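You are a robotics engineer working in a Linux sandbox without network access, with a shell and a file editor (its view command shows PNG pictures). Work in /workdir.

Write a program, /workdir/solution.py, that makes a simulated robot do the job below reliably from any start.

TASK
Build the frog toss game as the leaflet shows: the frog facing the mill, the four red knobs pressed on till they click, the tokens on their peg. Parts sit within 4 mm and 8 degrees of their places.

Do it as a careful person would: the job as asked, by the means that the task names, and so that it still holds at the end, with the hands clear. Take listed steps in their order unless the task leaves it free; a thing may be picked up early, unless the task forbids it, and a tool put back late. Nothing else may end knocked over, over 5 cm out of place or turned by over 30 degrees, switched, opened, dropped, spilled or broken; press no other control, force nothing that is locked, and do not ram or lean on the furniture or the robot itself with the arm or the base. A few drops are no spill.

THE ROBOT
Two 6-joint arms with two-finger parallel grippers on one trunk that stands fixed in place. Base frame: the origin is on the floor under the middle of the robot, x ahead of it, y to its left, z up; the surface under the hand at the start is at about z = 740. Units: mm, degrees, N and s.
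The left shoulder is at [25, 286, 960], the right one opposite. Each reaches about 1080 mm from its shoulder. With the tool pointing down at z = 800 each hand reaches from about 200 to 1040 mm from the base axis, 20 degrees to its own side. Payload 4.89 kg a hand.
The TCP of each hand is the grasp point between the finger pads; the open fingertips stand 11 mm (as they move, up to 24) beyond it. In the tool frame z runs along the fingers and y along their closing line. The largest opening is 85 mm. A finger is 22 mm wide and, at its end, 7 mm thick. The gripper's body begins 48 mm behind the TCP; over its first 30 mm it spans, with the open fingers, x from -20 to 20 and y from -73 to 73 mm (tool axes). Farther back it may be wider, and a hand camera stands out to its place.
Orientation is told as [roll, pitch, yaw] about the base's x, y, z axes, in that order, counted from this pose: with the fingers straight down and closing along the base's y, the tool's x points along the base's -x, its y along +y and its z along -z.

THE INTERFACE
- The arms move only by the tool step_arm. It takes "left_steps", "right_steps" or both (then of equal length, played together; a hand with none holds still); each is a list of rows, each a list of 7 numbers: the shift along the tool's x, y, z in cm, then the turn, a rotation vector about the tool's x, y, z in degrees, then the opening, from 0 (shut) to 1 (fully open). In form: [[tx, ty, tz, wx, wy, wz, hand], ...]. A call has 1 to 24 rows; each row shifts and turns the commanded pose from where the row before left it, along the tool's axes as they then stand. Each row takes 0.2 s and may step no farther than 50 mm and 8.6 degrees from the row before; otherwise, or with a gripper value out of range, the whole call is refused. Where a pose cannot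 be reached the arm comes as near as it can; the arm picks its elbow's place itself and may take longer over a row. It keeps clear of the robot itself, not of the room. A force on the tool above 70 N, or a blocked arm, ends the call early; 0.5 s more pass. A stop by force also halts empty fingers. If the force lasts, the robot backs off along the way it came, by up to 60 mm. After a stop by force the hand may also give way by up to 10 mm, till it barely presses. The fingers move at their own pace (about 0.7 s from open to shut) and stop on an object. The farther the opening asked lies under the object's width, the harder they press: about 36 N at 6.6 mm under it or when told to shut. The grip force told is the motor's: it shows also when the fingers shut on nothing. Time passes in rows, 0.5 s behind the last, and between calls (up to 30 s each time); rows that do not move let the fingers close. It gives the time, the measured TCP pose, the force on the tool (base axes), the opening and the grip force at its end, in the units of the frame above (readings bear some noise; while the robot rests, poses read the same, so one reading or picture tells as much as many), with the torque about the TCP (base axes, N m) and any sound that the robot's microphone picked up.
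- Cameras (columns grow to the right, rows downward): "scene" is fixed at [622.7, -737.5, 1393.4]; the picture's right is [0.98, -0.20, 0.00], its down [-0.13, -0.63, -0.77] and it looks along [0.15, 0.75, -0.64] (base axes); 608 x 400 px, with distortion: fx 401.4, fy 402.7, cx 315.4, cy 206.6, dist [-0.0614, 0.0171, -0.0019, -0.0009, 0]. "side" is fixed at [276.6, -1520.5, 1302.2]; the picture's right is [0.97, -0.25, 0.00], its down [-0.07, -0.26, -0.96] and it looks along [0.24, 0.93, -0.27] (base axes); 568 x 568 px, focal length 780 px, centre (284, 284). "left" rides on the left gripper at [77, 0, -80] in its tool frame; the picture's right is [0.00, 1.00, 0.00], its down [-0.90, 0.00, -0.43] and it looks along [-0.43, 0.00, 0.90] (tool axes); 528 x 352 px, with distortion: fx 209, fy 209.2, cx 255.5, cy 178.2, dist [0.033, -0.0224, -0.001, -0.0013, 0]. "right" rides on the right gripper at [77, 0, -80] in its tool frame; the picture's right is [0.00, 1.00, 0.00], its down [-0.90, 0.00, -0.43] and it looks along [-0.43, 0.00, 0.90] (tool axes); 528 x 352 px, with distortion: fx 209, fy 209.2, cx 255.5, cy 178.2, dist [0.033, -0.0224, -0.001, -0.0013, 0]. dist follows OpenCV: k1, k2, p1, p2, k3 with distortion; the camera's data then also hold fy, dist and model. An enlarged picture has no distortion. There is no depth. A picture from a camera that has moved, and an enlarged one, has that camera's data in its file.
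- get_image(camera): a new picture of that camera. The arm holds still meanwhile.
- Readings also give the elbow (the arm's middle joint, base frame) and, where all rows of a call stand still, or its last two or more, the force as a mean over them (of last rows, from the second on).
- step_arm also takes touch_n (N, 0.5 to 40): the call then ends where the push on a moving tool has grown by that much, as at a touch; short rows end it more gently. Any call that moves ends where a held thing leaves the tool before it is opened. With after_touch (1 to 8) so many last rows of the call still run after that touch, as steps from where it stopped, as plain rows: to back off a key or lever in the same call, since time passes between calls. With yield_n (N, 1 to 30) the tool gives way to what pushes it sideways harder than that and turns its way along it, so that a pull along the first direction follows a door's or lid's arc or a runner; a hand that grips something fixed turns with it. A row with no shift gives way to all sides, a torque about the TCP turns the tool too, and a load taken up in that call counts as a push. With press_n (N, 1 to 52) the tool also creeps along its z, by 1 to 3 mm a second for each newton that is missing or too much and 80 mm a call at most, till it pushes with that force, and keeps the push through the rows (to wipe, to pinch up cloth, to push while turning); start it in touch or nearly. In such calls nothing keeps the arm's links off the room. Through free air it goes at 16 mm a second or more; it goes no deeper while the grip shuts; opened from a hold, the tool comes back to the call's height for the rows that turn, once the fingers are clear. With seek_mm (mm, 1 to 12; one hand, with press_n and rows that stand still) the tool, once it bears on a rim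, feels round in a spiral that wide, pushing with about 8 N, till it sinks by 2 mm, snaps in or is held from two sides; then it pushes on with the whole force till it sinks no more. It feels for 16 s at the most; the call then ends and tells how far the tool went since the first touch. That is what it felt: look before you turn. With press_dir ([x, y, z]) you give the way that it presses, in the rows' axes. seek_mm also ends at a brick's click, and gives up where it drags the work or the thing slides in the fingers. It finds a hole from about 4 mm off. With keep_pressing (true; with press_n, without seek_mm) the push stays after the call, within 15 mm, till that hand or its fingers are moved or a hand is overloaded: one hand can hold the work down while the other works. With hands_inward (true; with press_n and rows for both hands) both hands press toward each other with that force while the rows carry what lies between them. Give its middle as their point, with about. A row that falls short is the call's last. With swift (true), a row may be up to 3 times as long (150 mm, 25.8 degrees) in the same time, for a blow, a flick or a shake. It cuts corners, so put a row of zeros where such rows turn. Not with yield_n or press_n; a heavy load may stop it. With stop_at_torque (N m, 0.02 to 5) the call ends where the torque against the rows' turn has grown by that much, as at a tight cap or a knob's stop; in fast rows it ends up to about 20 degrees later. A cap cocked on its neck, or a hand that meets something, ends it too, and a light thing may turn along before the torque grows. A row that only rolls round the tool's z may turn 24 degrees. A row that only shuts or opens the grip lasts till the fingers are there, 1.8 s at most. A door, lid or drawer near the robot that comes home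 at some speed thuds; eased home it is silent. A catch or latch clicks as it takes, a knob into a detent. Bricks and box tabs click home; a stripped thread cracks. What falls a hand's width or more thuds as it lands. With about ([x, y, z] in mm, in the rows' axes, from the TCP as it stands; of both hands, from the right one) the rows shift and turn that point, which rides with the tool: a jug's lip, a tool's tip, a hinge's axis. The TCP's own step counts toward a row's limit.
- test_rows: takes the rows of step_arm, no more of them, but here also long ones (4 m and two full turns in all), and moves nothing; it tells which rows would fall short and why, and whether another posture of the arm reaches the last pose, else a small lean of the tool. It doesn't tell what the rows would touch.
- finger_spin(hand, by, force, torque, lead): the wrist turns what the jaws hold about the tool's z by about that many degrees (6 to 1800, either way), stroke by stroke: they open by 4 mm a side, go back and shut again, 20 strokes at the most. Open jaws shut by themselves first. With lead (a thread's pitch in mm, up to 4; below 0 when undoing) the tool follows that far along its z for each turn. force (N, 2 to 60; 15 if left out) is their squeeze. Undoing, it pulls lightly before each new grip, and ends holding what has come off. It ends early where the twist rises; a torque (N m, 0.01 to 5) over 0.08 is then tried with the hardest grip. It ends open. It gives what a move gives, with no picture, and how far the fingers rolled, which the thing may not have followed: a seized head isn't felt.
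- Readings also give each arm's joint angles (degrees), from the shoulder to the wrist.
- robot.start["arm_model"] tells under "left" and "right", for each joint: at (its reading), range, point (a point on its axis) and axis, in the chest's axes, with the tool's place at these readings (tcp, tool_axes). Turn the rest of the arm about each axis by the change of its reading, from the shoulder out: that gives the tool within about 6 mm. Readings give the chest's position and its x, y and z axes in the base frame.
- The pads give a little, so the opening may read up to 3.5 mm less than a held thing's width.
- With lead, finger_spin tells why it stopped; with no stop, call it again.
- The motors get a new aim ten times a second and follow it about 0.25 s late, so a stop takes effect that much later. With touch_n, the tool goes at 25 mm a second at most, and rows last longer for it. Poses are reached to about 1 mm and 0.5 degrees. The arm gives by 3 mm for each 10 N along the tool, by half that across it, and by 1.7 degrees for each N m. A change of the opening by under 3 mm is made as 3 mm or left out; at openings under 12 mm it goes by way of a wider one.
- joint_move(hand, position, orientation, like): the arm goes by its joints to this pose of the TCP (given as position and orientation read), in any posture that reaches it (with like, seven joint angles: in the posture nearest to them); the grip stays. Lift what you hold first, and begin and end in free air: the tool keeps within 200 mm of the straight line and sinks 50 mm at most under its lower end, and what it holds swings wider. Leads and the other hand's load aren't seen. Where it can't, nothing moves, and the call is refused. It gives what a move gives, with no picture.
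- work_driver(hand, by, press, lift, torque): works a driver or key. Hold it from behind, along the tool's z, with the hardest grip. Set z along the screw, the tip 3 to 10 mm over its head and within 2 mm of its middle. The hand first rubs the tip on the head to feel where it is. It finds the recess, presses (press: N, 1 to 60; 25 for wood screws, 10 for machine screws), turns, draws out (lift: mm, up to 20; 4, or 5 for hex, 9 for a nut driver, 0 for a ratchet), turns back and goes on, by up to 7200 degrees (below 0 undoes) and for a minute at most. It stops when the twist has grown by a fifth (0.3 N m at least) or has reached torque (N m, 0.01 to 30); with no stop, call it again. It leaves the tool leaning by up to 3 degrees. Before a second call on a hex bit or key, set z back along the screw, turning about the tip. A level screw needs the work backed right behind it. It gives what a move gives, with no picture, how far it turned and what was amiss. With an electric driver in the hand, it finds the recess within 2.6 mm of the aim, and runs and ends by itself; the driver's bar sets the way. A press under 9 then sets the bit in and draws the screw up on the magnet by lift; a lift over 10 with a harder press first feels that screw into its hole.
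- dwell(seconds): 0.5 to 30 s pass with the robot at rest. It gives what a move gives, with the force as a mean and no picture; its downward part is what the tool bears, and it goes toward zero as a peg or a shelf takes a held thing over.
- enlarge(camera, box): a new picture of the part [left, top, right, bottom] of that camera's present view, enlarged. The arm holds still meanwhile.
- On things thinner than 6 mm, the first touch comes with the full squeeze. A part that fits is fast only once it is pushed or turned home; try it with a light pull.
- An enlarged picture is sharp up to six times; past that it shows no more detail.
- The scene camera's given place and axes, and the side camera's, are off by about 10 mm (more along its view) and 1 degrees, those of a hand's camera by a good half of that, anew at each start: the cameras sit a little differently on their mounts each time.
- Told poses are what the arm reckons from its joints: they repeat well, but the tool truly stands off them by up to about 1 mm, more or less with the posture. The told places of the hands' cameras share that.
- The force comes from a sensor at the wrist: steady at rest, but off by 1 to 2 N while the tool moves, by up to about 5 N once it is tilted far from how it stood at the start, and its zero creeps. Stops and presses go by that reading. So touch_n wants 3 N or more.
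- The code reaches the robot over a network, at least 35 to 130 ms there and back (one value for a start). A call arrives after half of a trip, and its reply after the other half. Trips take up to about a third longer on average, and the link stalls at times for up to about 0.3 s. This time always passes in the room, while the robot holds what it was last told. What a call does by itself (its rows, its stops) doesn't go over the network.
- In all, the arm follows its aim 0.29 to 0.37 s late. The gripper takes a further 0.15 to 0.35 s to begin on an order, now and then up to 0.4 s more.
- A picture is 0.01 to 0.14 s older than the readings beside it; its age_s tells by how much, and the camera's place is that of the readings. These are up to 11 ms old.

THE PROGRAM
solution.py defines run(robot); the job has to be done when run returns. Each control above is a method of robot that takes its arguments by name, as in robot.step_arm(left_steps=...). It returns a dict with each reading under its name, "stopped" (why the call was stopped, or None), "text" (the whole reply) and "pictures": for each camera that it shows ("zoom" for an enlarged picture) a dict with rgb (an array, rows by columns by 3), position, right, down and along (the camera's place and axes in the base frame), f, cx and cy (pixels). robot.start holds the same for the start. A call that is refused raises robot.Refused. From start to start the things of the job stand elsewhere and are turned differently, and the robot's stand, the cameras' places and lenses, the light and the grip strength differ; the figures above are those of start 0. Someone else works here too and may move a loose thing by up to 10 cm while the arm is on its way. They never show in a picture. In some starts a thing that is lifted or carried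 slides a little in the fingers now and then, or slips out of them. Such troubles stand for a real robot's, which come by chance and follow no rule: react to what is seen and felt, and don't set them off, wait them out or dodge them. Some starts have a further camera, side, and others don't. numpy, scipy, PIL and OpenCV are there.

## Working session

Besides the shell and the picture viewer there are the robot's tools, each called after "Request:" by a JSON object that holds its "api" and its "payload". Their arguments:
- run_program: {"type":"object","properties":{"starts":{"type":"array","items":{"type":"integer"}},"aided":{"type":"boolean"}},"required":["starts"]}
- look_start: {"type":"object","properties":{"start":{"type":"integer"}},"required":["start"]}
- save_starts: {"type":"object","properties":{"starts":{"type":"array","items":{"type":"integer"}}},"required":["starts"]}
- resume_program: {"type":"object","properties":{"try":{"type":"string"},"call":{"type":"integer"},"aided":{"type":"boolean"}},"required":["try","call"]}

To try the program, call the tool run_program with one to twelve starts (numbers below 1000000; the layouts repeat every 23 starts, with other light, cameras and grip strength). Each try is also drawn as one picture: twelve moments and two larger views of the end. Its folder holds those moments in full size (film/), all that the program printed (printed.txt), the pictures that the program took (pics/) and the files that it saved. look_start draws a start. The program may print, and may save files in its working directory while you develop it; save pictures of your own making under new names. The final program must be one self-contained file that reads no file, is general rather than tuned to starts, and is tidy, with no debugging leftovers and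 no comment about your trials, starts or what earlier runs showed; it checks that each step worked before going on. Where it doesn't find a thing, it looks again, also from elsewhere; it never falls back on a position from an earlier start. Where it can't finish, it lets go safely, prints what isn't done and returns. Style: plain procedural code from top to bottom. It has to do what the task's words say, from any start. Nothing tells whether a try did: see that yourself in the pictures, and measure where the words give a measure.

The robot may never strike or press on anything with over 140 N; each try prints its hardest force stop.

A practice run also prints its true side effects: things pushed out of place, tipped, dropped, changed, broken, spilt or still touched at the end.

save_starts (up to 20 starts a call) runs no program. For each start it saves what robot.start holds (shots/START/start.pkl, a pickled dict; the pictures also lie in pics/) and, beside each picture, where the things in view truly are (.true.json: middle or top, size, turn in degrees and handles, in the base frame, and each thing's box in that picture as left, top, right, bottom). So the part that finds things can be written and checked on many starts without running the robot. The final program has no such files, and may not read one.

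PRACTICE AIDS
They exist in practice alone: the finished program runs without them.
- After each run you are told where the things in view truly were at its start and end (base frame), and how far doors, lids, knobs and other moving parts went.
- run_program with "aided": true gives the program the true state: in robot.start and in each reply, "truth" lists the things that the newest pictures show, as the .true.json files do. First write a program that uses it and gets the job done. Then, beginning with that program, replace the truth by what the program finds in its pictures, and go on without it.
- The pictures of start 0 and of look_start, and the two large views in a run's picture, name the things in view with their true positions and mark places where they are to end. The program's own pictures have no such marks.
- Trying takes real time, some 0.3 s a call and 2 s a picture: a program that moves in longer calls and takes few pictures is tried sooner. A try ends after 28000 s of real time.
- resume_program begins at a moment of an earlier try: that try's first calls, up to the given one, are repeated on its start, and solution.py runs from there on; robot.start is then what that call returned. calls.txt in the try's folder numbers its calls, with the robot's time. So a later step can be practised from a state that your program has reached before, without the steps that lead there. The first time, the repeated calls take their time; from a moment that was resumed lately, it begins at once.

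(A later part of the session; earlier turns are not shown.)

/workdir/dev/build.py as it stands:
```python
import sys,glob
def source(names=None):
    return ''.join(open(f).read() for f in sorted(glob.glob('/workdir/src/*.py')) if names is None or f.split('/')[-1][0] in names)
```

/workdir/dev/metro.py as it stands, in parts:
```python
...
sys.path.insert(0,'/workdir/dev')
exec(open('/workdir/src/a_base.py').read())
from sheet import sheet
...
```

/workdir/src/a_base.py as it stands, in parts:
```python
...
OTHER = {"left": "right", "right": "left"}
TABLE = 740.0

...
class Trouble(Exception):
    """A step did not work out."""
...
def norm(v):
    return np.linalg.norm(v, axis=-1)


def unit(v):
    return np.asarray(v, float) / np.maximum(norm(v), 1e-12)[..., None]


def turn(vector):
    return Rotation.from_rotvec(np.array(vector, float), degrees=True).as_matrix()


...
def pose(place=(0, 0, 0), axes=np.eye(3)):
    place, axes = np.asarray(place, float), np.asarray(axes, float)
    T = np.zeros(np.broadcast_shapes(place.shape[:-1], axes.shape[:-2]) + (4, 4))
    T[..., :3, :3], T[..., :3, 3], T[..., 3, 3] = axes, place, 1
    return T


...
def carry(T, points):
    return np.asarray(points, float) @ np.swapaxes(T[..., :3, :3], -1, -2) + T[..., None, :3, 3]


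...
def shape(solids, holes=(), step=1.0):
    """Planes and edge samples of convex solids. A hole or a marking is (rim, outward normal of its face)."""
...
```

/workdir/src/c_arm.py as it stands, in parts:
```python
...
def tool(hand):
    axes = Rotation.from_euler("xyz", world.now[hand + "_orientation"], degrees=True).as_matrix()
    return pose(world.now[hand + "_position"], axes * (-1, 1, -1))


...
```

Request:
{"api": "run_program", "payload": {"starts": [23,24,25,26,27,28,29,30,31,32,33,34]}}

```text
start 23: the program ran to its end; ended at 54 s after 75 calls; force stops 0; side effects: none; picture: runs/011_start23/film.png
truly, at the start (base frame, mm): green game cabinet middle [714.0, 96.0, 776.0], turned -81.0 degrees; long divider middle [966.0, 329.0, 767.0], turned -124.0 degrees; short divider middle [930.0, 353.0, 767.0], turned -124.0 degrees; cream game deck middle [632.0, 419.0, 763.0], turned -80.0 degrees; green back board middle [835.0, -205.0, 790.0], turned -90.0 degrees; brass frog middle [543.0, -34.0, 767.0], turned -26.0 degrees; black mill post middle [897.0, -113.0, 762.0], turned 129.0 degrees; blue bridge middle [878.0, 35.0, 768.0], turned 178.0 degrees; black mill post middle [880.0, -219.0, 762.0], turned 96.0 degrees; blue bridge middle [901.0, -26.0, 768.0], turned 84.0 degrees; red paddle mill middle [740.0, -162.0, 770.0], turned -86.0 degrees; brass token middle [573.0, -130.0, 769.0], turned -90.0 degrees; brass token middle [573.0, -205.0, 769.0], turned -90.0 degrees; brass token middle [573.0, -280.0, 769.0], turned -90.0 degrees; red corner knob middle [607.0, -330.0, 765.0], turned -3.0 degrees; red corner knob middle [505.0, -245.0, 753.0], turned -160.0 degrees
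truly, at the end (base frame, mm): green game cabinet middle [714.0, 96.0, 776.0], turned -81.0 degrees; long divider middle [966.0, 329.0, 767.0], turned -124.0 degrees; short divider middle [930.0, 353.0, 767.0], turned -124.0 degrees; cream game deck middle [632.0, 419.0, 763.0], turned -80.0 degrees; green back board middle [835.0, -205.0, 790.0], turned -90.0 degrees; brass frog middle [543.0, -34.0, 767.0], turned -26.0 degrees; black mill post middle [897.0, -113.0, 762.0], turned 129.0 degrees; blue bridge middle [878.0, 35.0, 768.0], turned 178.0 degrees; black mill post middle [880.0, -219.0, 762.0], turned 96.0 degrees; blue bridge middle [901.0, -26.0, 768.0], turned 84.0 degrees; red paddle mill middle [740.0, -162.0, 770.0], turned -86.0 degrees; brass token middle [573.0, -130.0, 769.0], turned -90.0 degrees; brass token middle [573.0, -205.0, 769.0], turned -90.0 degrees; brass token middle [573.0, -280.0, 769.0], turned -90.0 degrees; red corner knob middle [607.0, -330.0, 765.0], turned -3.0 degrees; red corner knob middle [505.0, -245.0, 753.0], turned -160.0 degrees
skip 3
skip 3

start 24: the program ran to its end; ended at 52 s after 75 calls; force stops 0; side effects: none; picture: runs/011_start24/film.png
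truly, at the start (base frame, mm): green game cabinet middle [721.0, 148.0, 776.0], turned -87.0 degrees; long divider middle [970.0, 317.0, 767.0], turned -80.0 degrees; short divider middle [927.0, 309.0, 767.0], turned -80.0 degrees; cream game deck middle [741.0, 481.0, 763.0], turned -71.0 degrees; green back board middle [929.0, -191.0, 790.0], turned -91.0 degrees; brass frog middle [891.0, 46.0, 767.0], turned -175.0 degrees; black mill post middle [940.0, 161.0, 762.0], turned -153.0 degrees; blue bridge middle [1003.0, 37.0, 768.0], turned 165.0 degrees; black mill post middle [828.0, -366.0, 762.0], turned -7.0 degrees; blue bridge middle [771.0, -390.0, 768.0], turned -94.0 degrees; red paddle mill middle [874.0, -246.0, 770.0], turned 70.0 degrees; brass token middle [668.0, -111.0, 769.0], turned -91.0 degrees; brass token middle [667.0, -186.0, 769.0], turned -91.0 degrees; brass token middle [665.0, -261.0, 769.0], turned -91.0 degrees; red corner knob middle [607.0, -337.0, 749.0], turned -162.0 degrees; red corner knob middle [785.0, -118.0, 765.0], turned -90.0 degrees
truly, at the end (base frame, mm): green game cabinet middle [721.0, 148.0, 776.0], turned -87.0 degrees; long divider middle [970.0, 317.0, 767.0], turned -80.0 degrees; short divider middle [927.0, 309.0, 767.0], turned -80.0 degrees; cream game deck middle [741.0, 481.0, 763.0], turned -71.0 degrees; green back board middle [929.0, -191.0, 790.0], turned -91.0 degrees; brass frog middle [891.0, 46.0, 767.0], turned -175.0 degrees; black mill post middle [940.0, 161.0, 762.0], turned -153.0 degrees; blue bridge middle [1003.0, 37.0, 768.0], turned 165.0 degrees; black mill post middle [828.0, -366.0, 762.0], turned -7.0 degrees; blue bridge middle [771.0, -390.0, 768.0], turned -94.0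 degrees; red paddle mill middle [874.0, -246.0, 770.0], turned 70.0 degrees; brass token middle [668.0, -111.0, 769.0], turned -91.0 degrees; brass token middle [667.0, -186.0, 769.0], turned -91.0 degrees; brass token middle [665.0, -261.0, 769.0], turned -91.0 degrees; red corner knob middle [607.0, -337.0, 749.0], turned -162.0 degrees; red corner knob middle [785.0, -118.0, 765.0], turned -90.0 degrees
skip 3
skip 3

start 25: the program ran to its end; ended at 53 s after 75 calls; force stops 0; side effects: none; picture: runs/011_start25/film.png
truly, at the start (base frame, mm): green game cabinet middle [796.0, 177.0, 776.0], turned 7.0 degrees; long divider middle [953.0, 435.0, 767.0], turned -84.0 degrees; short divider middle [909.0, 430.0, 767.0], turned -84.0 degrees; cream game deck middle [751.0, 481.0, 763.0], turned 97.0 degrees; green back board middle [935.0, -155.0, 790.0], turned -90.0 degrees; brass frog middle [847.0, 11.0, 767.0], turned -41.0 degrees; black mill post middle [1067.0, -105.0, 762.0], turned 42.0 degrees; blue bridge middle [968.0, -7.0, 747.0], turned -43.0 degrees; black mill post middle [866.0, -324.0, 762.0], turned -43.0 degrees; blue bridge middle [735.0, 22.0, 768.0], turned -7.0 degrees; red paddle mill middle [812.0, -310.0, 762.0], turned 108.0 degrees; brass token middle [673.0, -80.0, 769.0], turned -90.0 degrees; brass token middle [673.0, -155.0, 769.0], turned -90.0 degrees; brass token middle [673.0, -230.0, 769.0], turned -90.0 degrees; red corner knob middle [901.0, -217.0, 765.0], turned -57.0 degrees; red corner knob middle [736.0, -355.0, 749.0], turned -51.0 degrees
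truly, at the end (base frame, mm): green game cabinet middle [796.0, 177.0, 776.0], turned 7.0 degrees; long divider middle [953.0, 435.0, 767.0], turned -84.0 degrees; short divider middle [909.0, 430.0, 767.0], turned -84.0 degrees; cream game deck middle [751.0, 481.0, 763.0], turned 97.0 degrees; green back board middle [935.0, -155.0, 790.0], turned -90.0 degrees; brass frog middle [847.0, 11.0, 767.0], turned -41.0 degrees; black mill post middle [1067.0, -105.0, 762.0], turned 42.0 degrees; blue bridge middle [968.0, -7.0, 747.0], turned -43.0 degrees; black mill post middle [866.0, -324.0, 762.0], turned -43.0 degrees; blue bridge middle [735.0, 22.0, 768.0], turned -7.0 degrees; red paddle mill middle [812.0, -310.0, 762.0], turned 108.0 degrees; brass token middle [673.0, -80.0, 769.0], turned -90.0 degrees; brass token middle [673.0, -155.0, 769.0], turned -90.0 degrees; brass token middle [673.0, -230.0, 769.0], turned -90.0 degrees; red corner knob middle [901.0, -217.0, 765.0], turned -57.0 degrees; red corner knob middle [736.0, -355.0, 749.0], turned -51.0 degrees
skip 3
skip 3

start 26: the program ran to its end; ended at 54 s after 75 calls; force stops 0; side effects: none; picture: runs/011_start26/film.png
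truly, at the start (base frame, mm): green game cabinet middle [685.0, 114.0, 776.0], turned 86.0 degrees; long divider middle [948.0, 342.0, 767.0], turned -72.0 degrees; short divider middle [907.0, 328.0, 767.0], turned -72.0 degrees; cream game deck middle [674.0, 411.0, 763.0], turned 90.0 degrees; green back board middle [835.0, -255.0, 790.0], turned -90.0 degrees; brass frog middle [855.0, -2.0, 767.0], turned 107.0 degrees; black mill post middle [529.0, 4.0, 762.0], turned -36.0 degrees; blue bridge middle [514.0, -95.0, 768.0], turned 97.0 degrees; black mill post middle [767.0, -50.0, 762.0], turned 129.0 degrees; blue bridge middle [819.0, -82.0, 768.0], turned 65.0 degrees; red paddle mill middle [812.0, -414.0, 757.0], turned 94.0 degrees; brass token middle [573.0, -180.0, 769.0], turned -90.0 degrees; brass token middle [573.0, -255.0, 769.0], turned -90.0 degrees; brass token middle [573.0, -330.0, 769.0], turned -90.0 degrees; red corner knob middle [766.0, -257.0, 764.0], turned -152.0 degrees; red corner knob middle [750.0, -430.0, 753.0], turned -40.0 degrees
truly, at the end (base frame, mm): green game cabinet middle [685.0, 114.0, 776.0], turned 86.0 degrees; long divider middle [948.0, 342.0, 767.0], turned -72.0 degrees; short divider middle [907.0, 328.0, 767.0], turned -72.0 degrees; cream game deck middle [674.0, 411.0, 763.0], turned 90.0 degrees; green back board middle [835.0, -255.0, 790.0], turned -90.0 degrees; brass frog middle [855.0, -2.0, 767.0], turned 107.0 degrees; black mill post middle [529.0, 4.0, 762.0], turned -36.0 degrees; blue bridge middle [514.0, -95.0, 768.0], turned 97.0 degrees; black mill post middle [767.0, -50.0, 762.0], turned 129.0 degrees; blue bridge middle [819.0, -82.0, 768.0], turned 65.0 degrees; red paddle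 mill middle [812.0, -414.0, 757.0], turned 94.0 degrees; brass token middle [573.0, -180.0, 769.0], turned -90.0 degrees; brass token middle [573.0, -255.0, 769.0], turned -90.0 degrees; brass token middle [573.0, -330.0, 769.0], turned -90.0 degrees; red corner knob middle [766.0, -257.0, 764.0], turned -152.0 degrees; red corner knob middle [750.0, -430.0, 753.0], turned -40.0 degrees
skip 3
skip 3

start 27: the program ran to its end; ended at 57 s after 75 calls; force stops 0; side effects: none; picture: runs/011_start27/film.png
truly, at the start (base frame, mm): green game cabinet middle [669.0, 139.0, 776.0], turned -161.0 degrees; long divider middle [866.0, 388.0, 767.0], turned -93.0 degrees; short divider middle [822.0, 390.0, 767.0], turned -93.0 degrees; cream game deck middle [643.0, 410.0, 763.0], turned 5.0 degrees; green back board middle [835.0, -155.0, 790.0], turned -90.0 degrees; brass frog middle [795.0, -370.0, 767.0], turned 96.0 degrees; black mill post middle [902.0, 177.0, 762.0], turned -40.0 degrees; blue bridge middle [520.0, -155.0, 768.0], turned -92.0 degrees; black mill post middle [908.0, -37.0, 762.0], turned -159.0 degrees; blue bridge middle [947.0, -217.0, 768.0], turned -167.0 degrees; red paddle mill middle [663.0, -335.0, 754.0], turned 24.0 degrees; brass token middle [573.0, -80.0, 769.0], turned -90.0 degrees; brass token middle [573.0, -155.0, 769.0], turned -90.0 degrees; brass token middle [573.0, -230.0, 769.0], turned -90.0 degrees; red corner knob middle [755.0, -270.0, 765.0], turned -46.0 degrees; red corner knob middle [578.0, -302.0, 753.0], turned 70.0 degrees
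truly, at the end (base frame, mm): green game cabinet middle [669.0, 139.0, 776.0], turned -161.0 degrees; long divider middle [866.0, 388.0, 767.0], turned -93.0 degrees; short divider middle [822.0, 390.0, 767.0], turned -93.0 degrees; cream game deck middle [643.0, 410.0, 763.0], turned 5.0 degrees; green back board middle [835.0, -155.0, 790.0], turned -90.0 degrees; brass frog middle [795.0, -370.0, 767.0], turned 96.0 degrees; black mill post middle [902.0, 177.0, 762.0], turned -40.0 degrees; blue bridge middle [520.0, -155.0, 768.0], turned -92.0 degrees; black mill post middle [908.0, -37.0, 762.0], turned -159.0 degrees; blue bridge middle [947.0, -217.0, 768.0], turned -167.0 degrees; red paddle mill middle [663.0, -335.0, 754.0], turned 24.0 degrees; brass token middle [573.0, -80.0, 769.0], turned -90.0 degrees; brass token middle [573.0, -155.0, 769.0], turned -90.0 degrees; brass token middle [573.0, -230.0, 769.0], turned -90.0 degrees; red corner knob middle [755.0, -270.0, 765.0], turned -46.0 degrees; red corner knob middle [578.0, -302.0, 753.0], turned 70.0 degrees
skip 3
skip 3

start 28: the program ran to its end; ended at 58 s after 75 calls; force stops 0; side effects: none; picture: runs/011_start28/film.png
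truly, at the start (base frame, mm): green game cabinet middle [758.0, 125.0, 776.0], turned 13.0 degrees; long divider middle [922.0, 385.0, 767.0], turned -97.0 degrees; short divider middle [879.0, 390.0, 767.0], turned -97.0 degrees; cream game deck middle [694.0, 422.0, 763.0], turned -106.0 degrees; green back board middle [890.0, -191.0, 790.0], turned -88.0 degrees; brass frog middle [818.0, -193.0, 771.0], turned -88.0 degrees; black mill post middle [562.0, 108.0, 762.0], turned -170.0 degrees; blue bridge middle [731.0, -418.0, 768.0], turned 14.0 degrees; black mill post middle [573.0, -255.0, 762.0], turned 167.0 degrees; blue bridge middle [976.0, -210.0, 768.0], turned 172.0 degrees; red paddle mill middle [809.0, -357.0, 755.0], turned -47.0 degrees; brass token middle [626.0, -124.0, 769.0], turned -88.0 degrees; brass token middle [629.0, -199.0, 769.0], turned -88.0 degrees; brass token middle [631.0, -274.0, 769.0], turned -88.0 degrees; red corner knob middle [846.0, -85.0, 765.0], turned -81.0 degrees; red corner knob middle [791.0, -17.0, 749.0], turned 11.0 degrees
truly, at the end (base frame, mm): green game cabinet middle [758.0, 125.0, 776.0], turned 13.0 degrees; long divider middle [922.0, 385.0, 767.0], turned -97.0 degrees; short divider middle [879.0, 390.0, 767.0], turned -97.0 degrees; cream game deck middle [694.0, 422.0, 763.0], turned -106.0 degrees; green back board middle [890.0, -191.0, 790.0], turned -88.0 degrees; brass frog middle [818.0, -193.0, 771.0], turned -88.0 degrees; black mill post middle [562.0, 108.0, 762.0], turned -170.0 degrees; blue bridge middle [731.0, -418.0, 768.0], turned 14.0 degrees; black mill post middle [573.0, -255.0, 762.0], turned 167.0 degrees; blue bridge middle [976.0, -210.0, 768.0], turned 172.0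 degrees; red paddle mill middle [809.0, -357.0, 755.0], turned -47.0 degrees; brass token middle [626.0, -124.0, 769.0], turned -88.0 degrees; brass token middle [629.0, -199.0, 769.0], turned -88.0 degrees; brass token middle [631.0, -274.0, 769.0], turned -88.0 degrees; red corner knob middle [846.0, -85.0, 765.0], turned -81.0 degrees; red corner knob middle [791.0, -17.0, 749.0], turned 11.0 degrees
skip 3
skip 3

start 29: the program ran to its end; ended at 58 s after 75 calls; force stops 0; side effects: none; picture: runs/011_start29/film.png
truly, at the start (base frame, mm): green game cabinet middle [676.0, 90.0, 776.0], turned -107.0 degrees; long divider middle [877.0, 444.0, 767.0], turned -83.0 degrees; short divider middle [833.0, 439.0, 767.0], turned -83.0 degrees; cream game deck middle [672.0, 425.0, 763.0], turned -89.0 degrees; green back board middle [885.0, -205.0, 790.0], turned -90.0 degrees; brass frog middle [849.0, 16.0, 767.0], turned -90.0 degrees; black mill post middle [834.0, 209.0, 762.0], turned 1.0 degrees; blue bridge middle [764.0, -416.0, 768.0], turned 100.0 degrees; black mill post middle [929.0, 156.0, 762.0], turned 21.0 degrees; blue bridge middle [629.0, -413.0, 768.0], turned -48.0 degrees; red paddle mill middle [751.0, -113.0, 770.0], turned -130.0 degrees; brass token middle [623.0, -130.0, 769.0], turned -90.0 degrees; brass token middle [623.0, -205.0, 769.0], turned -90.0 degrees; brass token middle [623.0, -280.0, 769.0], turned -90.0 degrees; red corner knob middle [848.0, -243.0, 765.0], turned 68.0 degrees; red corner knob middle [573.0, -257.0, 753.0], turned 61.0 degrees
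truly, at the end (base frame, mm): green game cabinet middle [676.0, 90.0, 776.0], turned -107.0 degrees; long divider middle [877.0, 444.0, 767.0], turned -83.0 degrees; short divider middle [833.0, 439.0, 767.0], turned -83.0 degrees; cream game deck middle [672.0, 425.0, 763.0], turned -89.0 degrees; green back board middle [885.0, -205.0, 790.0], turned -90.0 degrees; brass frog middle [849.0, 16.0, 767.0], turned -90.0 degrees; black mill post middle [834.0, 209.0, 762.0], turned 1.0 degrees; blue bridge middle [764.0, -416.0, 768.0], turned 100.0 degrees; black mill post middle [929.0, 156.0, 762.0], turned 21.0 degrees; blue bridge middle [629.0, -413.0, 768.0], turned -48.0 degrees; red paddle mill middle [751.0, -113.0, 770.0], turned -130.0 degrees; brass token middle [623.0, -130.0, 769.0], turned -90.0 degrees; brass token middle [623.0, -205.0, 769.0], turned -90.0 degrees; brass token middle [623.0, -280.0, 769.0], turned -90.0 degrees; red corner knob middle [848.0, -243.0, 765.0], turned 68.0 degrees; red corner knob middle [573.0, -257.0, 753.0], turned 61.0 degrees
skip 3
skip 3

start 30: the program ran to its end; ended at 59 s after 75 calls; force stops 0; side effects: none; picture: runs/011_start30/film.png
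truly, at the start (base frame, mm): green game cabinet middle [737.0, 130.0, 776.0], turned 89.0 degrees; long divider middle [885.0, 358.0, 767.0], turned -94.0 degrees; short divider middle [841.0, 361.0, 767.0], turned -94.0 degrees; cream game deck middle [687.0, 423.0, 763.0], turned -91.0 degrees; green back board middle [885.0, -155.0, 790.0], turned -90.0 degrees; brass frog middle [802.0, -341.0, 767.0], turned -171.0 degrees; black mill post middle [979.0, -26.0, 762.0], turned 115.0 degrees; blue bridge middle [583.0, 81.0, 768.0], turned -142.0 degrees; black mill post middle [908.0, 181.0, 762.0], turned 66.0 degrees; blue bridge middle [623.0, -343.0, 768.0], turned 20.0 degrees; red paddle mill middle [976.0, -134.0, 754.0], turned -130.0 degrees; brass token middle [623.0, -80.0, 769.0], turned -90.0 degrees; brass token middle [623.0, -155.0, 769.0], turned -90.0 degrees; brass token middle [623.0, -230.0, 769.0], turned -90.0 degrees; red corner knob middle [778.0, -200.0, 765.0], turned -90.0 degrees; red corner knob middle [715.0, -270.0, 765.0], turned -151.0 degrees
truly, at the end (base frame, mm): green game cabinet middle [737.0, 130.0, 776.0], turned 89.0 degrees; long divider middle [885.0, 358.0, 767.0], turned -94.0 degrees; short divider middle [841.0, 361.0, 767.0], turned -94.0 degrees; cream game deck middle [687.0, 423.0, 763.0], turned -91.0 degrees; green back board middle [885.0, -155.0, 790.0], turned -90.0 degrees; brass frog middle [802.0, -341.0, 767.0], turned -171.0 degrees; black mill post middle [979.0, -26.0, 762.0], turned 115.0 degrees; blue bridge middle [583.0, 81.0, 768.0], turned -142.0 degrees; black mill post middle [908.0, 181.0, 762.0], turned 66.0 degrees; blue bridge middle [623.0, -343.0, 768.0], turned 20.0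 degrees; red paddle mill middle [976.0, -134.0, 754.0], turned -130.0 degrees; brass token middle [623.0, -80.0, 769.0], turned -90.0 degrees; brass token middle [623.0, -155.0, 769.0], turned -90.0 degrees; brass token middle [623.0, -230.0, 769.0], turned -90.0 degrees; red corner knob middle [778.0, -200.0, 765.0], turned -90.0 degrees; red corner knob middle [715.0, -270.0, 765.0], turned -151.0 degrees
skip 3
skip 3

start 31: the program ran to its end; ended at 54 s after 75 calls; force stops 0; side effects: none; picture: runs/011_start31/film.png
truly, at the start (base frame, mm): green game cabinet middle [733.0, 226.0, 776.0], turned 11.0 degrees; long divider middle [904.0, 481.0, 767.0], turned -75.0 degrees; short divider middle [861.0, 470.0, 767.0], turned -75.0 degrees; cream game deck middle [644.0, 521.0, 763.0], turned -104.0 degrees; green back board middle [835.0, -105.0, 790.0], turned -90.0 degrees; brass frog middle [755.0, 94.0, 759.0], turned 96.0 degrees; black mill post middle [727.0, -326.0, 762.0], turned -136.0 degrees; blue bridge middle [904.0, 0.0, 747.0], turned -126.0 degrees; black mill post middle [648.0, 76.0, 762.0], turned 25.0 degrees; blue bridge middle [705.0, -283.0, 768.0], turned 7.0 degrees; red paddle mill middle [754.0, -215.0, 770.0], turned -149.0 degrees; brass token middle [573.0, -30.0, 769.0], turned -90.0 degrees; brass token middle [573.0, -105.0, 769.0], turned -90.0 degrees; brass token middle [573.0, -180.0, 769.0], turned -90.0 degrees; red corner knob middle [778.0, -89.0, 765.0], turned 21.0 degrees; red corner knob middle [516.0, -229.0, 749.0], turned 1.0 degrees
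truly, at the end (base frame, mm): green game cabinet middle [733.0, 226.0, 776.0], turned 11.0 degrees; long divider middle [904.0, 481.0, 767.0], turned -75.0 degrees; short divider middle [861.0, 470.0, 767.0], turned -75.0 degrees; cream game deck middle [644.0, 521.0, 763.0], turned -104.0 degrees; green back board middle [835.0, -105.0, 790.0], turned -90.0 degrees; brass frog middle [755.0, 94.0, 759.0], turned 96.0 degrees; black mill post middle [727.0, -326.0, 762.0], turned -136.0 degrees; blue bridge middle [904.0, 0.0, 747.0], turned -126.0 degrees; black mill post middle [648.0, 76.0, 762.0], turned 25.0 degrees; blue bridge middle [705.0, -283.0, 768.0], turned 7.0 degrees; red paddle mill middle [754.0, -215.0, 770.0], turned -149.0 degrees; brass token middle [573.0, -30.0, 769.0], turned -90.0 degrees; brass token middle [573.0, -105.0, 769.0], turned -90.0 degrees; brass token middle [573.0, -180.0, 769.0], turned -90.0 degrees; red corner knob middle [778.0, -89.0, 765.0], turned 21.0 degrees; red corner knob middle [516.0, -229.0, 749.0], turned 1.0 degrees
skip 3
skip 3

start 32: the program ran to its end; ended at 52 s after 75 calls; force stops 0; side effects: none; picture: runs/011_start32/film.png
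truly, at the start (base frame, mm): green game cabinet middle [815.0, 172.0, 776.0], turned -90.0 degrees; long divider middle [946.0, 434.0, 767.0], turned -88.0 degrees; short divider middle [902.0, 432.0, 767.0], turned -88.0 degrees; cream game deck middle [746.0, 480.0, 763.0], turned -95.0 degrees; green back board middle [935.0, -155.0, 790.0], turned -90.0 degrees; brass frog middle [1009.0, -257.0, 760.0], turned 108.0 degrees; black mill post middle [949.0, 58.0, 762.0], turned 115.0 degrees; blue bridge middle [670.0, 57.0, 768.0], turned -35.0 degrees; black mill post middle [638.0, 175.0, 762.0], turned 41.0 degrees; blue bridge middle [1003.0, -75.0, 768.0], turned -116.0 degrees; red paddle mill middle [858.0, -56.0, 770.0], turned 105.0 degrees; brass token middle [673.0, -80.0, 769.0], turned -90.0 degrees; brass token middle [673.0, -155.0, 769.0], turned -90.0 degrees; brass token middle [673.0, -230.0, 769.0], turned -90.0 degrees; red corner knob middle [780.0, -319.0, 753.0], turned -164.0 degrees; red corner knob middle [697.0, -325.0, 749.0], turned -150.0 degrees
truly, at the end (base frame, mm): green game cabinet middle [815.0, 172.0, 776.0], turned -90.0 degrees; long divider middle [946.0, 434.0, 767.0], turned -88.0 degrees; short divider middle [902.0, 432.0, 767.0], turned -88.0 degrees; cream game deck middle [746.0, 480.0, 763.0], turned -95.0 degrees; green back board middle [935.0, -155.0, 790.0], turned -90.0 degrees; brass frog middle [1009.0, -257.0, 760.0], turned 108.0 degrees; black mill post middle [949.0, 58.0, 762.0], turned 115.0 degrees; blue bridge middle [670.0, 57.0, 768.0], turned -35.0 degrees; black mill post middle [638.0, 175.0, 762.0], turned 41.0 degrees; blue bridge middle [1003.0, -75.0, 768.0], turned -116.0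 degrees; red paddle mill middle [858.0, -56.0, 770.0], turned 105.0 degrees; brass token middle [673.0, -80.0, 769.0], turned -90.0 degrees; brass token middle [673.0, -155.0, 769.0], turned -90.0 degrees; brass token middle [673.0, -230.0, 769.0], turned -90.0 degrees; red corner knob middle [780.0, -319.0, 753.0], turned -164.0 degrees; red corner knob middle [697.0, -325.0, 749.0], turned -150.0 degrees
skip 3
skip 3

start 33: the program ran to its end; ended at 57 s after 75 calls; force stops 0; side effects: none; picture: runs/011_start33/film.png
truly, at the start (base frame, mm): green game cabinet middle [635.0, 122.0, 776.0], turned -88.0 degrees; long divider middle [897.0, 407.0, 767.0], turned -95.0 degrees; short divider middle [853.0, 411.0, 767.0], turned -95.0 degrees; cream game deck middle [651.0, 414.0, 763.0], turned -80.0 degrees; green back board middle [826.0, -206.0, 790.0], turned -89.0 degrees; brass frog middle [917.0, -181.0, 767.0], turned -1.0 degrees; black mill post middle [840.0, 89.0, 762.0], turned -10.0 degrees; blue bridge middle [840.0, 180.0, 768.0], turned -23.0 degrees; black mill post middle [529.0, -25.0, 762.0], turned -88.0 degrees; blue bridge middle [758.0, -295.0, 773.0], turned -89.0 degrees; red paddle mill middle [729.0, -200.0, 770.0], turned -22.0 degrees; brass token middle [563.0, -137.0, 769.0], turned -89.0 degrees; brass token middle [564.0, -212.0, 769.0], turned -89.0 degrees; brass token middle [566.0, -287.0, 769.0], turned -89.0 degrees; red corner knob middle [677.0, -402.0, 749.0], turned 133.0 degrees; red corner knob middle [874.0, 44.0, 753.0], turned 46.0 degrees
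truly, at the end (base frame, mm): green game cabinet middle [635.0, 122.0, 776.0], turned -88.0 degrees; long divider middle [897.0, 407.0, 767.0], turned -95.0 degrees; short divider middle [853.0, 411.0, 767.0], turned -95.0 degrees; cream game deck middle [651.0, 414.0, 763.0], turned -80.0 degrees; green back board middle [826.0, -206.0, 790.0], turned -89.0 degrees; brass frog middle [917.0, -181.0, 767.0], turned -1.0 degrees; black mill post middle [840.0, 89.0, 762.0], turned -10.0 degrees; blue bridge middle [840.0, 180.0, 768.0], turned -23.0 degrees; black mill post middle [529.0, -25.0, 762.0], turned -88.0 degrees; blue bridge middle [758.0, -295.0, 773.0], turned -89.0 degrees; red paddle mill middle [729.0, -200.0, 770.0], turned -22.0 degrees; brass token middle [563.0, -137.0, 769.0], turned -89.0 degrees; brass token middle [564.0, -212.0, 769.0], turned -89.0 degrees; brass token middle [566.0, -287.0, 769.0], turned -89.0 degrees; red corner knob middle [677.0, -402.0, 749.0], turned 133.0 degrees; red corner knob middle [874.0, 44.0, 753.0], turned 46.0 degrees
skip 3
skip 3

start 34: the program ran to its end; ended at 52 s after 75 calls; force stops 0; side effects: none; picture: runs/011_start34/film.png
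truly, at the start (base frame, mm): green game cabinet middle [761.0, 211.0, 776.0], turned -90.0 degrees; long divider middle [992.0, 454.0, 767.0], turned -64.0 degrees; short divider middle [953.0, 435.0, 767.0], turned -64.0 degrees; cream game deck middle [689.0, 496.0, 763.0], turned -75.0 degrees; green back board middle [877.0, -95.0, 790.0], turned -91.0 degrees; brass frog middle [999.0, -87.0, 758.0], turned -167.0 degrees; black mill post middle [897.0, 153.0, 762.0], turned -112.0 degrees; blue bridge middle [679.0, -294.0, 768.0], turned 113.0 degrees; black mill post middle [621.0, 268.0, 762.0], turned -36.0 degrees; blue bridge middle [823.0, -287.0, 768.0], turned 55.0 degrees; red paddle mill middle [694.0, -173.0, 770.0], turned -4.0 degrees; brass token middle [617.0, -13.0, 769.0], turned -91.0 degrees; brass token middle [615.0, -88.0, 769.0], turned -91.0 degrees; brass token middle [613.0, -163.0, 769.0], turned -91.0 degrees; red corner knob middle [661.0, 38.0, 765.0], turned -146.0 degrees; red corner knob middle [857.0, 78.0, 753.0], turned 89.0 degrees
truly, at the end (base frame, mm): green game cabinet middle [761.0, 211.0, 776.0], turned -90.0 degrees; long divider middle [992.0, 454.0, 767.0], turned -64.0 degrees; short divider middle [953.0, 435.0, 767.0], turned -64.0 degrees; cream game deck middle [689.0, 496.0, 763.0], turned -75.0 degrees; green back board middle [877.0, -95.0, 790.0], turned -91.0 degrees; brass frog middle [999.0, -87.0, 758.0], turned -167.0 degrees; black mill post middle [897.0, 153.0, 762.0], turned -112.0 degrees; blue bridge middle [679.0, -294.0, 768.0], turned 113.0 degrees; black mill post middle [621.0, 268.0, 762.0], turned -36.0 degrees; blue bridge middle [823.0, -287.0, 768.0], turned 55.0 degrees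; red paddle mill middle [694.0, -173.0, 770.0], turned -4.0 degrees; brass token middle [617.0, -13.0, 769.0], turned -91.0 degrees; brass token middle [615.0, -88.0, 769.0], turned -91.0 degrees; brass token middle [613.0, -163.0, 769.0], turned -91.0 degrees; red corner knob middle [661.0, 38.0, 765.0], turned -146.0 degrees; red corner knob middle [857.0, 78.0, 753.0], turned 89.0 degrees
skip 3
skip 3
```

```bash
cd /workdir; cat >> src/d_eye.py <<'E'


def sample(image, pixels, outside=0.0):
    """Values of an image at pixel places of any shape."""
    flat = np.asarray(pixels, np.float32).reshape(-1, 2)
    padded = np.pad(flat, ((0, -len(flat) % 256 + 256), (0, 0))).reshape(-1, 256, 2)
    values = cv2.remap(image, padded, None, cv2.INTER_LINEAR, borderValue=(outside,) * 4)
    return values.reshape(-1, *image.shape[2:])[:len(flat)].reshape(*pixels.shape[:-1], *image.shape[2:])


def stations_of(pictures):
    """The pictures, grouped by the place that they were taken from."""
    groups = {}
    for picture in pictures:
        groups.setdefault((picture.hand, *picture.tool[:3, 3]), []).append(picture)
    return list(groups.values())


# ---------------------------------------------------------------- how a camera sits on its hand

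def grain_features(pictures):
    """Features of the wood's grain from one station: places on the table, descriptors, and rays in the camera."""
    step, low, size = 0.8, np.array([450.0, pictures[0].tool[1, 3] - 560]), (900, 1400)
    top, wood = np.full(size[::-1], 128, np.uint8), np.zeros(size[::-1], np.uint8)
    for picture in pictures:
        rgb = picture.rgb.astype(np.float32) + 4
        grey = np.log(rgb.sum(2))
        grey = np.clip(128 + 500 * (grey - cv2.GaussianBlur(grey, (0, 0), 9)), 0, 255).astype(np.uint8)
        plane = np.c_[X * step, Y * step, (*low, TABLE) - picture.eye[:3, 3]]
        warp = np.c_[X * picture.f, Y * picture.f, (*picture.centre, 1)] @ picture.eye[:3, :3].T @ plane
        for source, target in ((grey, top), (np.uint8(rgb[..., 0] > 1.3 * rgb[..., 2]), wood)):
            cv2.warpPerspective(source, warp, size, target, cv2.WARP_INVERSE_MAP | cv2.INTER_LINEAR, cv2.BORDER_TRANSPARENT)
    sift = cv2.SIFT_create(3500, contrastThreshold=0.015, enable_precise_upscale=True)
    keys, descriptors = sift.detectAndCompute(top, cv2.erode(wood, np.ones((9, 9))))
    places = low + step * np.array([key.pt for key in keys])
    return places, descriptors, unit(carry(inv(pictures[0].eye), np.c_[places, np.full(len(places), TABLE)]))


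def calibrate(hand, pictures):
    """Corrects the camera's mount so that the rays to matching features from all stations meet."""
    stations = stations_of(pictures)
    features = [grain_features(group) for group in stations]
    matches = []
    for (i, a), (j, b) in itertools.combinations(enumerate(features), 2):
        near = np.uint8(cKDTree(a[0]).sparse_distance_matrix(cKDTree(b[0]), 35).toarray() > 0)
        for pair in cv2.BFMatcher().knnMatch(a[1], b[1], 2, near):
            if len(pair) == 2 and pair[0].distance < 0.65 * pair[1].distance:
                matches.append((i, j, *a[2][pair[0].queryIdx], *b[2][pair[0].trainIdx]))
    if len(matches) < 100:
        raise Trouble("too little grain in view to check the %s camera" % hand)
    matches = np.array(matches)
    ends = matches[:, :2].astype(int).T
    tools = np.array([group[0].tool for group in stations])

    def small_moves(x):
        return pose(x.reshape(-1, 6)[:, :3], turn(x.reshape(-1, 6)[:, 3:]))

    def misses(x):
        moves = small_moves(x)
        eyes = tools @ moves[1:] @ CAMERA @ moves[0]
        a, b = (np.einsum("nij,nj->ni", eyes[k, :3, :3], ray) for k, ray in zip(ends, (matches[:, 2:5], matches[:, 5:])))
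        return ((eyes[ends[0], :3, 3] - eyes[ends[1], :3, 3]) * unit(np.cross(a, b))).sum(1)

    x = np.zeros(6 * len(stations) + 6)
    stiffness = np.r_[[0.02] * 3, [0.3] * 3, np.tile([3] * 3 + [30] * 3, len(stations))]
    for scale in (8, 4, 2, 1, 0.6, 0.4, 0.3):
        weights = 1 / (1 + (misses(x) / scale) ** 2)
        x = least_squares(lambda x: np.r_[misses(x) * weights, x * stiffness * max(scale, 0.3)], x, max_nfev=3).x
    moves = small_moves(x)
    world.mount[hand] = CAMERA @ moves[0]
    for group, move in zip(stations, moves[1:]):
        for picture in group:
            picture.eye = picture.tool @ move @ world.mount[hand]
    return x, misses(x), matches
E
cat > dev/c1.py <<'E'
import sys,time,pickle,glob; sys.path.insert(0,'/workdir/dev')
import build; exec(build.source('abcd'))
np.set_printoptions(suppress=True,precision=2,linewidth=170)
for f in sorted(glob.glob('/workdir/runs/01[01]_*/log.pkl'))[:int(sys.argv[1])]:
    L=pickle.load(open(f,'rb'));world.mount={}
    for h in HANDS:
        t=time.time();P=[p for p in L if p.hand==h];x,e,M=calibrate(h,P)
        E=np.array([g[0].eye for g in stations_of(P)]);I,J=M[:,:2].astype(int).T
        a=np.einsum('nij,nj->ni',E[I,:3,:3],M[:,2:5]);b=np.einsum('nij,nj->ni',E[J,:3,:3],M[:,5:]);d=E[J,:3,3]-E[I,:3,3];c=np.cross(a,b)
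        Pt=E[I,:3,3]+a*((np.cross(d,b)*c).sum(1)/(c*c).sum(1))[:,None];ok=abs(e)<.5
        z=Pt[ok,2];tb=z[abs(z-740)<4];tr=z[abs(z-756)<4]
        print(f[14:25],h[0],x[:6],'n',len(e),'in %.2f'%ok.mean(),'med %.2f'%np.median(abs(e[ok])),'table %.2f tray %.2f'%(np.median(tb),np.median(tr) if len(tr) else 0),'dev',x[6:].reshape(-1,6).std(0),'%.1fs'%(time.time()-t))
    pickle.dump(L,open('/workdir/dev/S%s.pkl'%f.split('start')[1].split('/')[0],'wb'))
E
python dev/c1.py 13
```

```text
010_start13 l [-2.08 -2.68  7.86 -0.15 -0.64  0.31] n 1550 in 0.43 med 0.16 table 739.82 tray 755.52 dev [0.16 0.06 0.27 0.01 0.01 0.01] 3.2s
010_start13 r [ 4.07 -3.26  3.92  0.53  0.34 -0.54] n 2222 in 0.53 med 0.14 table 740.00 tray 755.51 dev [0.07 0.09 0.29 0.01 0.01 0.01] 3.8s
011_start23 l [ 2.44 -4.03  5.76  0.22  0.42 -0.23] n 795 in 0.39 med 0.17 table 739.43 tray 755.05 dev [0.11 0.03 0.17 0.01 0.01 0.01] 2.4s
011_start23 r [-0.67 -2.23 -5.4   0.42 -0.44 -0.43] n 1178 in 0.56 med 0.15 table 738.72 tray 754.69 dev [0.06 0.13 0.19 0.   0.01 0.01] 2.6s
011_start24 l [-1.5   2.91  0.57 -0.02 -0.16 -0.2 ] n 834 in 0.45 med 0.14 table 740.21 tray 755.75 dev [0.06 0.04 0.1  0.01 0.01 0.01] 2.6s
011_start24 r [-2.49  5.78  8.95 -0.08  0.36  0.58] n 1618 in 0.66 med 0.11 table 740.44 tray 756.62 dev [0.09 0.22 0.15 0.01 0.01 0.01] 2.8s
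011_start25 l [ 0.66 -2.55 10.41  0.18  0.68 -0.29] n 491 in 0.24 med 0.19 table 743.18 tray 759.11 dev [0.13 0.11 0.19 0.01 0.01 0.01] 2.4s
011_start25 r [ 3.8  -1.9   4.83 -0.62  0.1   0.09] n 1448 in 0.64 med 0.13 table 739.57 tray 755.93 dev [0.06 0.1  0.16 0.01 0.01 0.01] 3.1s
011_start26 l [-0.57  2.6  10.48  0.26  0.05  0.35] n 574 in 0.30 med 0.14 table 738.49 tray 753.76 dev [0.11 0.07 0.17 0.01 0.01 0.01] 2.5s
011_start26 r [ 1.07 -0.79  7.35  0.18  0.67  0.27] n 826 in 0.40 med 0.16 table 739.17 tray 754.88 dev [0.06 0.08 0.18 0.01 0.01 0.01] 2.5s
011_start27 l [-4.61 -0.04 11.49 -0.21  0.05 -0.46] n 836 in 0.44 med 0.16 table 740.67 tray 754.83 dev [0.15 0.1  0.1  0.01 0.01 0.01] 2.5s
011_start27 r [ 0.74 -2.87 -6.47 -0.65 -0.41  0.41] n 1030 in 0.42 med 0.14 table 739.15 tray 754.68 dev [0.08 0.11 0.11 0.01 0.01 0.02] 2.6s
011_start28 l [ 1.17  2.88  1.34  0.01  0.29 -0.04] n 587 in 0.40 med 0.17 table 738.87 tray 754.93 dev [0.12 0.07 0.07 0.01 0.01 0.01] 2.4s
011_start28 r [ 3.06 -4.18  3.95  0.31  0.22  0.4 ] n 1103 in 0.52 med 0.15 table 739.23 tray 754.82 dev [0.11 0.1  0.18 0.   0.01 0.01] 2.7s
011_start29 l [ 0.21  1.17  6.28 -0.32  0.13 -0.52] n 838 in 0.41 med 0.13 table 740.26 tray 756.55 dev [0.11 0.06 0.12 0.   0.01 0.01] 2.4s
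011_start29 r [ 3.18 -3.82 -6.08 -0.51  0.32 -0.37] n 1072 in 0.57 med 0.12 table 740.24 tray 756.10 dev [0.03 0.07 0.15 0.01 0.   0.01] 2.6s
011_start30 l [-6.1   2.87 -4.99  0.15  0.8  -0.05] n 565 in 0.25 med 0.17 table 741.95 tray 757.68 dev [0.07 0.06 0.07 0.01 0.01 0.01] 2.3s
011_start30 r [ 7.98 -0.05  1.15  0.21 -0.09 -0.19] n 1152 in 0.54 med 0.14 table 740.38 tray 756.21 dev [0.1  0.07 0.1  0.   0.01 0.01] 2.7s
011_start31 l [ 1.35 -5.05  1.97  0.75 -0.35  0.43] n 507 in 0.35 med 0.13 table 740.47 tray 756.96 dev [0.1  0.06 0.05 0.01 0.01 0.01] 2.2s
011_start31 r [ 2.45  1.48  0.06 -0.46  0.26  0.13] n 1152 in 0.52 med 0.15 table 739.76 tray 754.86 dev [0.14 0.1  0.33 0.01 0.02 0.01] 2.7s
011_start32 l [-0.92 -1.04  7.09 -0.11  0.03 -0.26] n 768 in 0.48 med 0.14 table 738.99 tray 754.99 dev [0.09 0.05 0.1  0.01 0.   0.01] 2.3s
011_start32 r [ 2.   -2.51 14.99  0.25  0.65 -0.4 ] n 1975 in 0.72 med 0.10 table 739.50 tray 755.46 dev [0.11 0.16 0.11 0.   0.01 0.02] 2.7s
011_start33 l [ 1.9  -5.43  3.03 -0.36  0.05  0.55] n 1168 in 0.45 med 0.15 table 740.97 tray 752.87 dev [0.12 0.02 0.18 0.   0.01 0.01] 2.6s
011_start33 r [ 3.    1.46 -3.82  0.09 -0.54 -0.14] n 1413 in 0.55 med 0.13 table 739.49 tray 754.97 dev [0.09 0.16 0.22 0.   0.   0.  ] 2.8s
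011_start34 l [ 1.09 -1.36  5.32  0.05 -0.19  0.03] n 793 in 0.45 med 0.13 table 740.15 tray 755.75 dev [0.07 0.09 0.16 0.01 0.01 0.01] 2.5s
011_start34 r [ 0.98  1.96  0.41 -0.14 -0.12 -0.01] n 845 in 0.40 med 0.16 table 738.88 tray 755.06 dev [0.05 0.1  0.07 0.01 0.01 0.01] 2.7s
```

```bash
cd /workdir; python - <<'E'
s=open('src/d_eye.py').read()
s=s.replace('''    sift = cv2.SIFT_create(3500, contrastThreshold=0.015, enable_precise_upscale=True)
    keys, descriptors = sift.detectAndCompute(top, cv2.erode(wood, np.ones((9, 9))))
''','''    sift = cv2.SIFT_create(4000, contrastThreshold=0.012, enable_precise_upscale=True)
    upright = {key.pt: cv2.KeyPoint(*key.pt, key.size, 0, 0, key.octave) for key in sift.detect(top, cv2.erode(wood, np.ones((9, 9))))}
    keys, descriptors = sift.compute(top, list(upright.values()))
''')
s=s.replace('''            if len(pair) == 2 and pair[0].distance < 0.65 * pair[1].distance:''','''            if len(pair) == 2 and pair[0].distance < min(0.75 * pair[1].distance, 240):''')
s=s.replace('''        return ((eyes[ends[0], :3, 3] - eyes[ends[1], :3, 3]) * unit(np.cross(a, b))).sum(1)
''','''        start, across = eyes[ends[0], :3, 3], np.cross(a, b)
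        base = eyes[ends[1], :3, 3] - start
        height = start[:, 2] + a[:, 2] * (np.cross(base, b) * across).sum(1) / norm(across) ** 2
        return np.array([(base * unit(across)).sum(1), (height - np.where(height > TABLE + 8, TRAY, TABLE)) * norm(across) / 2])
''')
s=s.replace('''        weights = 1 / (1 + (misses(x) / scale) ** 2)
        x = least_squares(lambda x: np.r_[misses(x) * weights, x * stiffness * max(scale, 0.3)], x, max_nfev=3).x
''','''        weights = np.cumprod(1 / (1 + (misses(x) / scale) ** 2), 0) * [[1], [scale < 2]]
        x = least_squares(lambda x: np.r_[(misses(x) * weights).ravel(), x * stiffness * scale], x, max_nfev=3).x
''').replace("(8, 4, 2, 1, 0.6, 0.4, 0.3)","(8, 4, 2, 1.5, 1, 0.6, 0.4, 0.3)").replace("return x, misses(x), matches","return x, misses(x)[0], matches")
open('src/d_eye.py','w').write(s)
s=open('src/a_base.py').read().replace("TABLE = 740.0","TABLE, TRAY = 740.0, 756.0");open('src/a_base.py','w').write(s)
E
python dev/c1.py 13 | cut -c1-160
```

```text
010_start13 l [-2.27 -3.31  9.87 -0.17 -0.62  0.31] n 2515 in 0.46 med 0.17 table 740.08 tray 755.89 dev [0.17 0.09 0.35 0.01 0.01 0.01] 4.5s
010_start13 r [ 3.86 -2.07 -0.11  0.53  0.38 -0.55] n 4223 in 0.52 med 0.15 table 740.11 tray 755.88 dev [0.13 0.13 0.2  0.02 0.01 0.01] 5.6s
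011_start23 l [ 2.22 -3.43  4.33  0.21  0.46 -0.26] n 1249 in 0.41 med 0.17 table 740.02 tray 755.78 dev [0.1  0.05 0.19 0.01 0.01 0.01] 3.3s
011_start23 r [-0.42 -1.32 -6.35  0.42 -0.48 -0.4 ] n 2166 in 0.58 med 0.16 table 740.06 tray 755.99 dev [0.12 0.19 0.22 0.01 0.01 0.  ] 3.5s
011_start24 l [-1.51  3.17 -0.03 -0.01 -0.17 -0.18] n 1357 in 0.47 med 0.14 table 740.02 tray 755.83 dev [0.09 0.05 0.12 0.01 0.01 0.01] 3.4s
011_start24 r [-2.85  4.73 11.6  -0.07  0.46  0.46] n 3028 in 0.67 med 0.13 table 739.98 tray 756.01 dev [0.12 0.32 0.17 0.02 0.02 0.01] 4.1s
011_start25 l [ 1.84 -1.32  7.16  0.43  0.46  0.1 ] n 683 in 0.36 med 0.13 table 740.11 tray 755.86 dev [0.09 0.08 0.06 0.01 0.01 0.02] 3.1s
011_start25 r [ 3.46 -2.38  7.03 -0.61  0.19 -0.01] n 2717 in 0.65 med 0.14 table 739.97 tray 756.00 dev [0.1  0.22 0.24 0.02 0.02 0.02] 3.9s
011_start26 l [-1.46  4.13  8.93  0.29  0.24  0.17] n 940 in 0.32 med 0.17 table 740.03 tray 755.27 dev [0.13 0.07 0.19 0.   0.01 0.01] 3.0s
011_start26 r [0.18 1.24 5.69 0.31 0.81 0.24] n 1314 in 0.47 med 0.17 table 740.08 tray 755.98 dev [0.07 0.1  0.28 0.01 0.01 0.02] 3.3s
011_start27 l [-4.26 -0.5  12.11 -0.21 -0.02 -0.39] n 1265 in 0.43 med 0.16 table 740.07 tray 755.79 dev [0.17 0.1  0.12 0.01 0.01 0.02] 3.3s
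011_start27 r [ 1.02 -1.5  -8.64 -0.63 -0.47  0.46] n 1591 in 0.47 med 0.17 table 740.21 tray 755.97 dev [0.07 0.11 0.16 0.01 0.01 0.02] 3.4s
011_start28 l [1.49 3.87 0.2  0.02 0.23 0.01] n 1018 in 0.42 med 0.16 table 740.02 tray 755.97 dev [0.15 0.12 0.06 0.01 0.01 0.01] 3.1s
011_start28 r [ 3.39 -3.02  2.33  0.33  0.15  0.49] n 2016 in 0.51 med 0.17 table 740.12 tray 755.98 dev [0.14 0.13 0.19 0.01 0.01 0.  ] 3.9s
011_start29 l [ 0.59  0.39  8.49 -0.31  0.04 -0.43] n 1357 in 0.43 med 0.16 table 739.98 tray 756.08 dev [0.15 0.11 0.17 0.01 0.02 0.01] 3.4s
011_start29 r [ 3.14 -3.98 -5.32 -0.49  0.34 -0.39] n 1943 in 0.56 med 0.13 table 740.01 tray 755.97 dev [0.05 0.11 0.14 0.01 0.01 0.02] 3.5s
011_start30 l [-5.37  1.08 -3.57  0.13  0.69  0.05] n 612 in 0.29 med 0.16 table 739.96 tray 756.04 dev [0.05 0.14 0.09 0.01 0.01 0.01] 2.9s
011_start30 r [ 8.34 -0.44  2.12  0.21 -0.16 -0.12] n 2037 in 0.53 med 0.17 table 740.08 tray 755.96 dev [0.1  0.09 0.14 0.01 0.01 0.01] 3.8s
011_start31 l [ 1.74 -4.77  0.58  0.75 -0.43  0.52] n 838 in 0.35 med 0.15 table 739.97 tray 756.07 dev [0.12 0.07 0.12 0.   0.01 0.02] 3.2s
011_start31 r [ 2.95  3.21 -3.49 -0.42  0.13  0.27] n 2179 in 0.49 med 0.16 table 740.31 tray 755.90 dev [0.17 0.07 0.38 0.02 0.03 0.02] 3.6s
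011_start32 l [-0.75 -0.48  7.44 -0.08 -0.02 -0.22] n 1233 in 0.55 med 0.16 table 740.01 tray 755.96 dev [0.1  0.13 0.11 0.01 0.01 0.01] 3.2s
011_start32 r [ 2.25 -2.22 15.14  0.26  0.6  -0.35] n 3465 in 0.71 med 0.12 table 740.04 tray 755.98 dev [0.14 0.2  0.14 0.01 0.02 0.01] 3.9s
011_start33 l [ 2.22 -6.    4.41 -0.32 -0.03  0.64] n 1574 in 0.44 med 0.16 table 740.03 tray 755.85 dev [0.16 0.07 0.26 0.01 0.03 0.02] 3.2s
011_start33 r [ 3.33  3.07 -7.38  0.1  -0.62 -0.07] n 2490 in 0.55 med 0.15 table 740.14 tray 755.93 dev [0.08 0.1  0.25 0.02 0.02 0.02] 3.8s
011_start34 l [ 0.89 -1.64  5.17  0.02 -0.14 -0.01] n 1174 in 0.48 med 0.15 table 740.04 tray 755.84 dev [0.1  0.1  0.16 0.01 0.01 0.01] 3.2s
011_start34 r [ 1.05  2.49  0.39 -0.13 -0.13  0.01] n 1369 in 0.41 med 0.16 table 739.97 tray 756.00 dev [0.1  0.15 0.11 0.01 0.01 0.01] 3.5s
```

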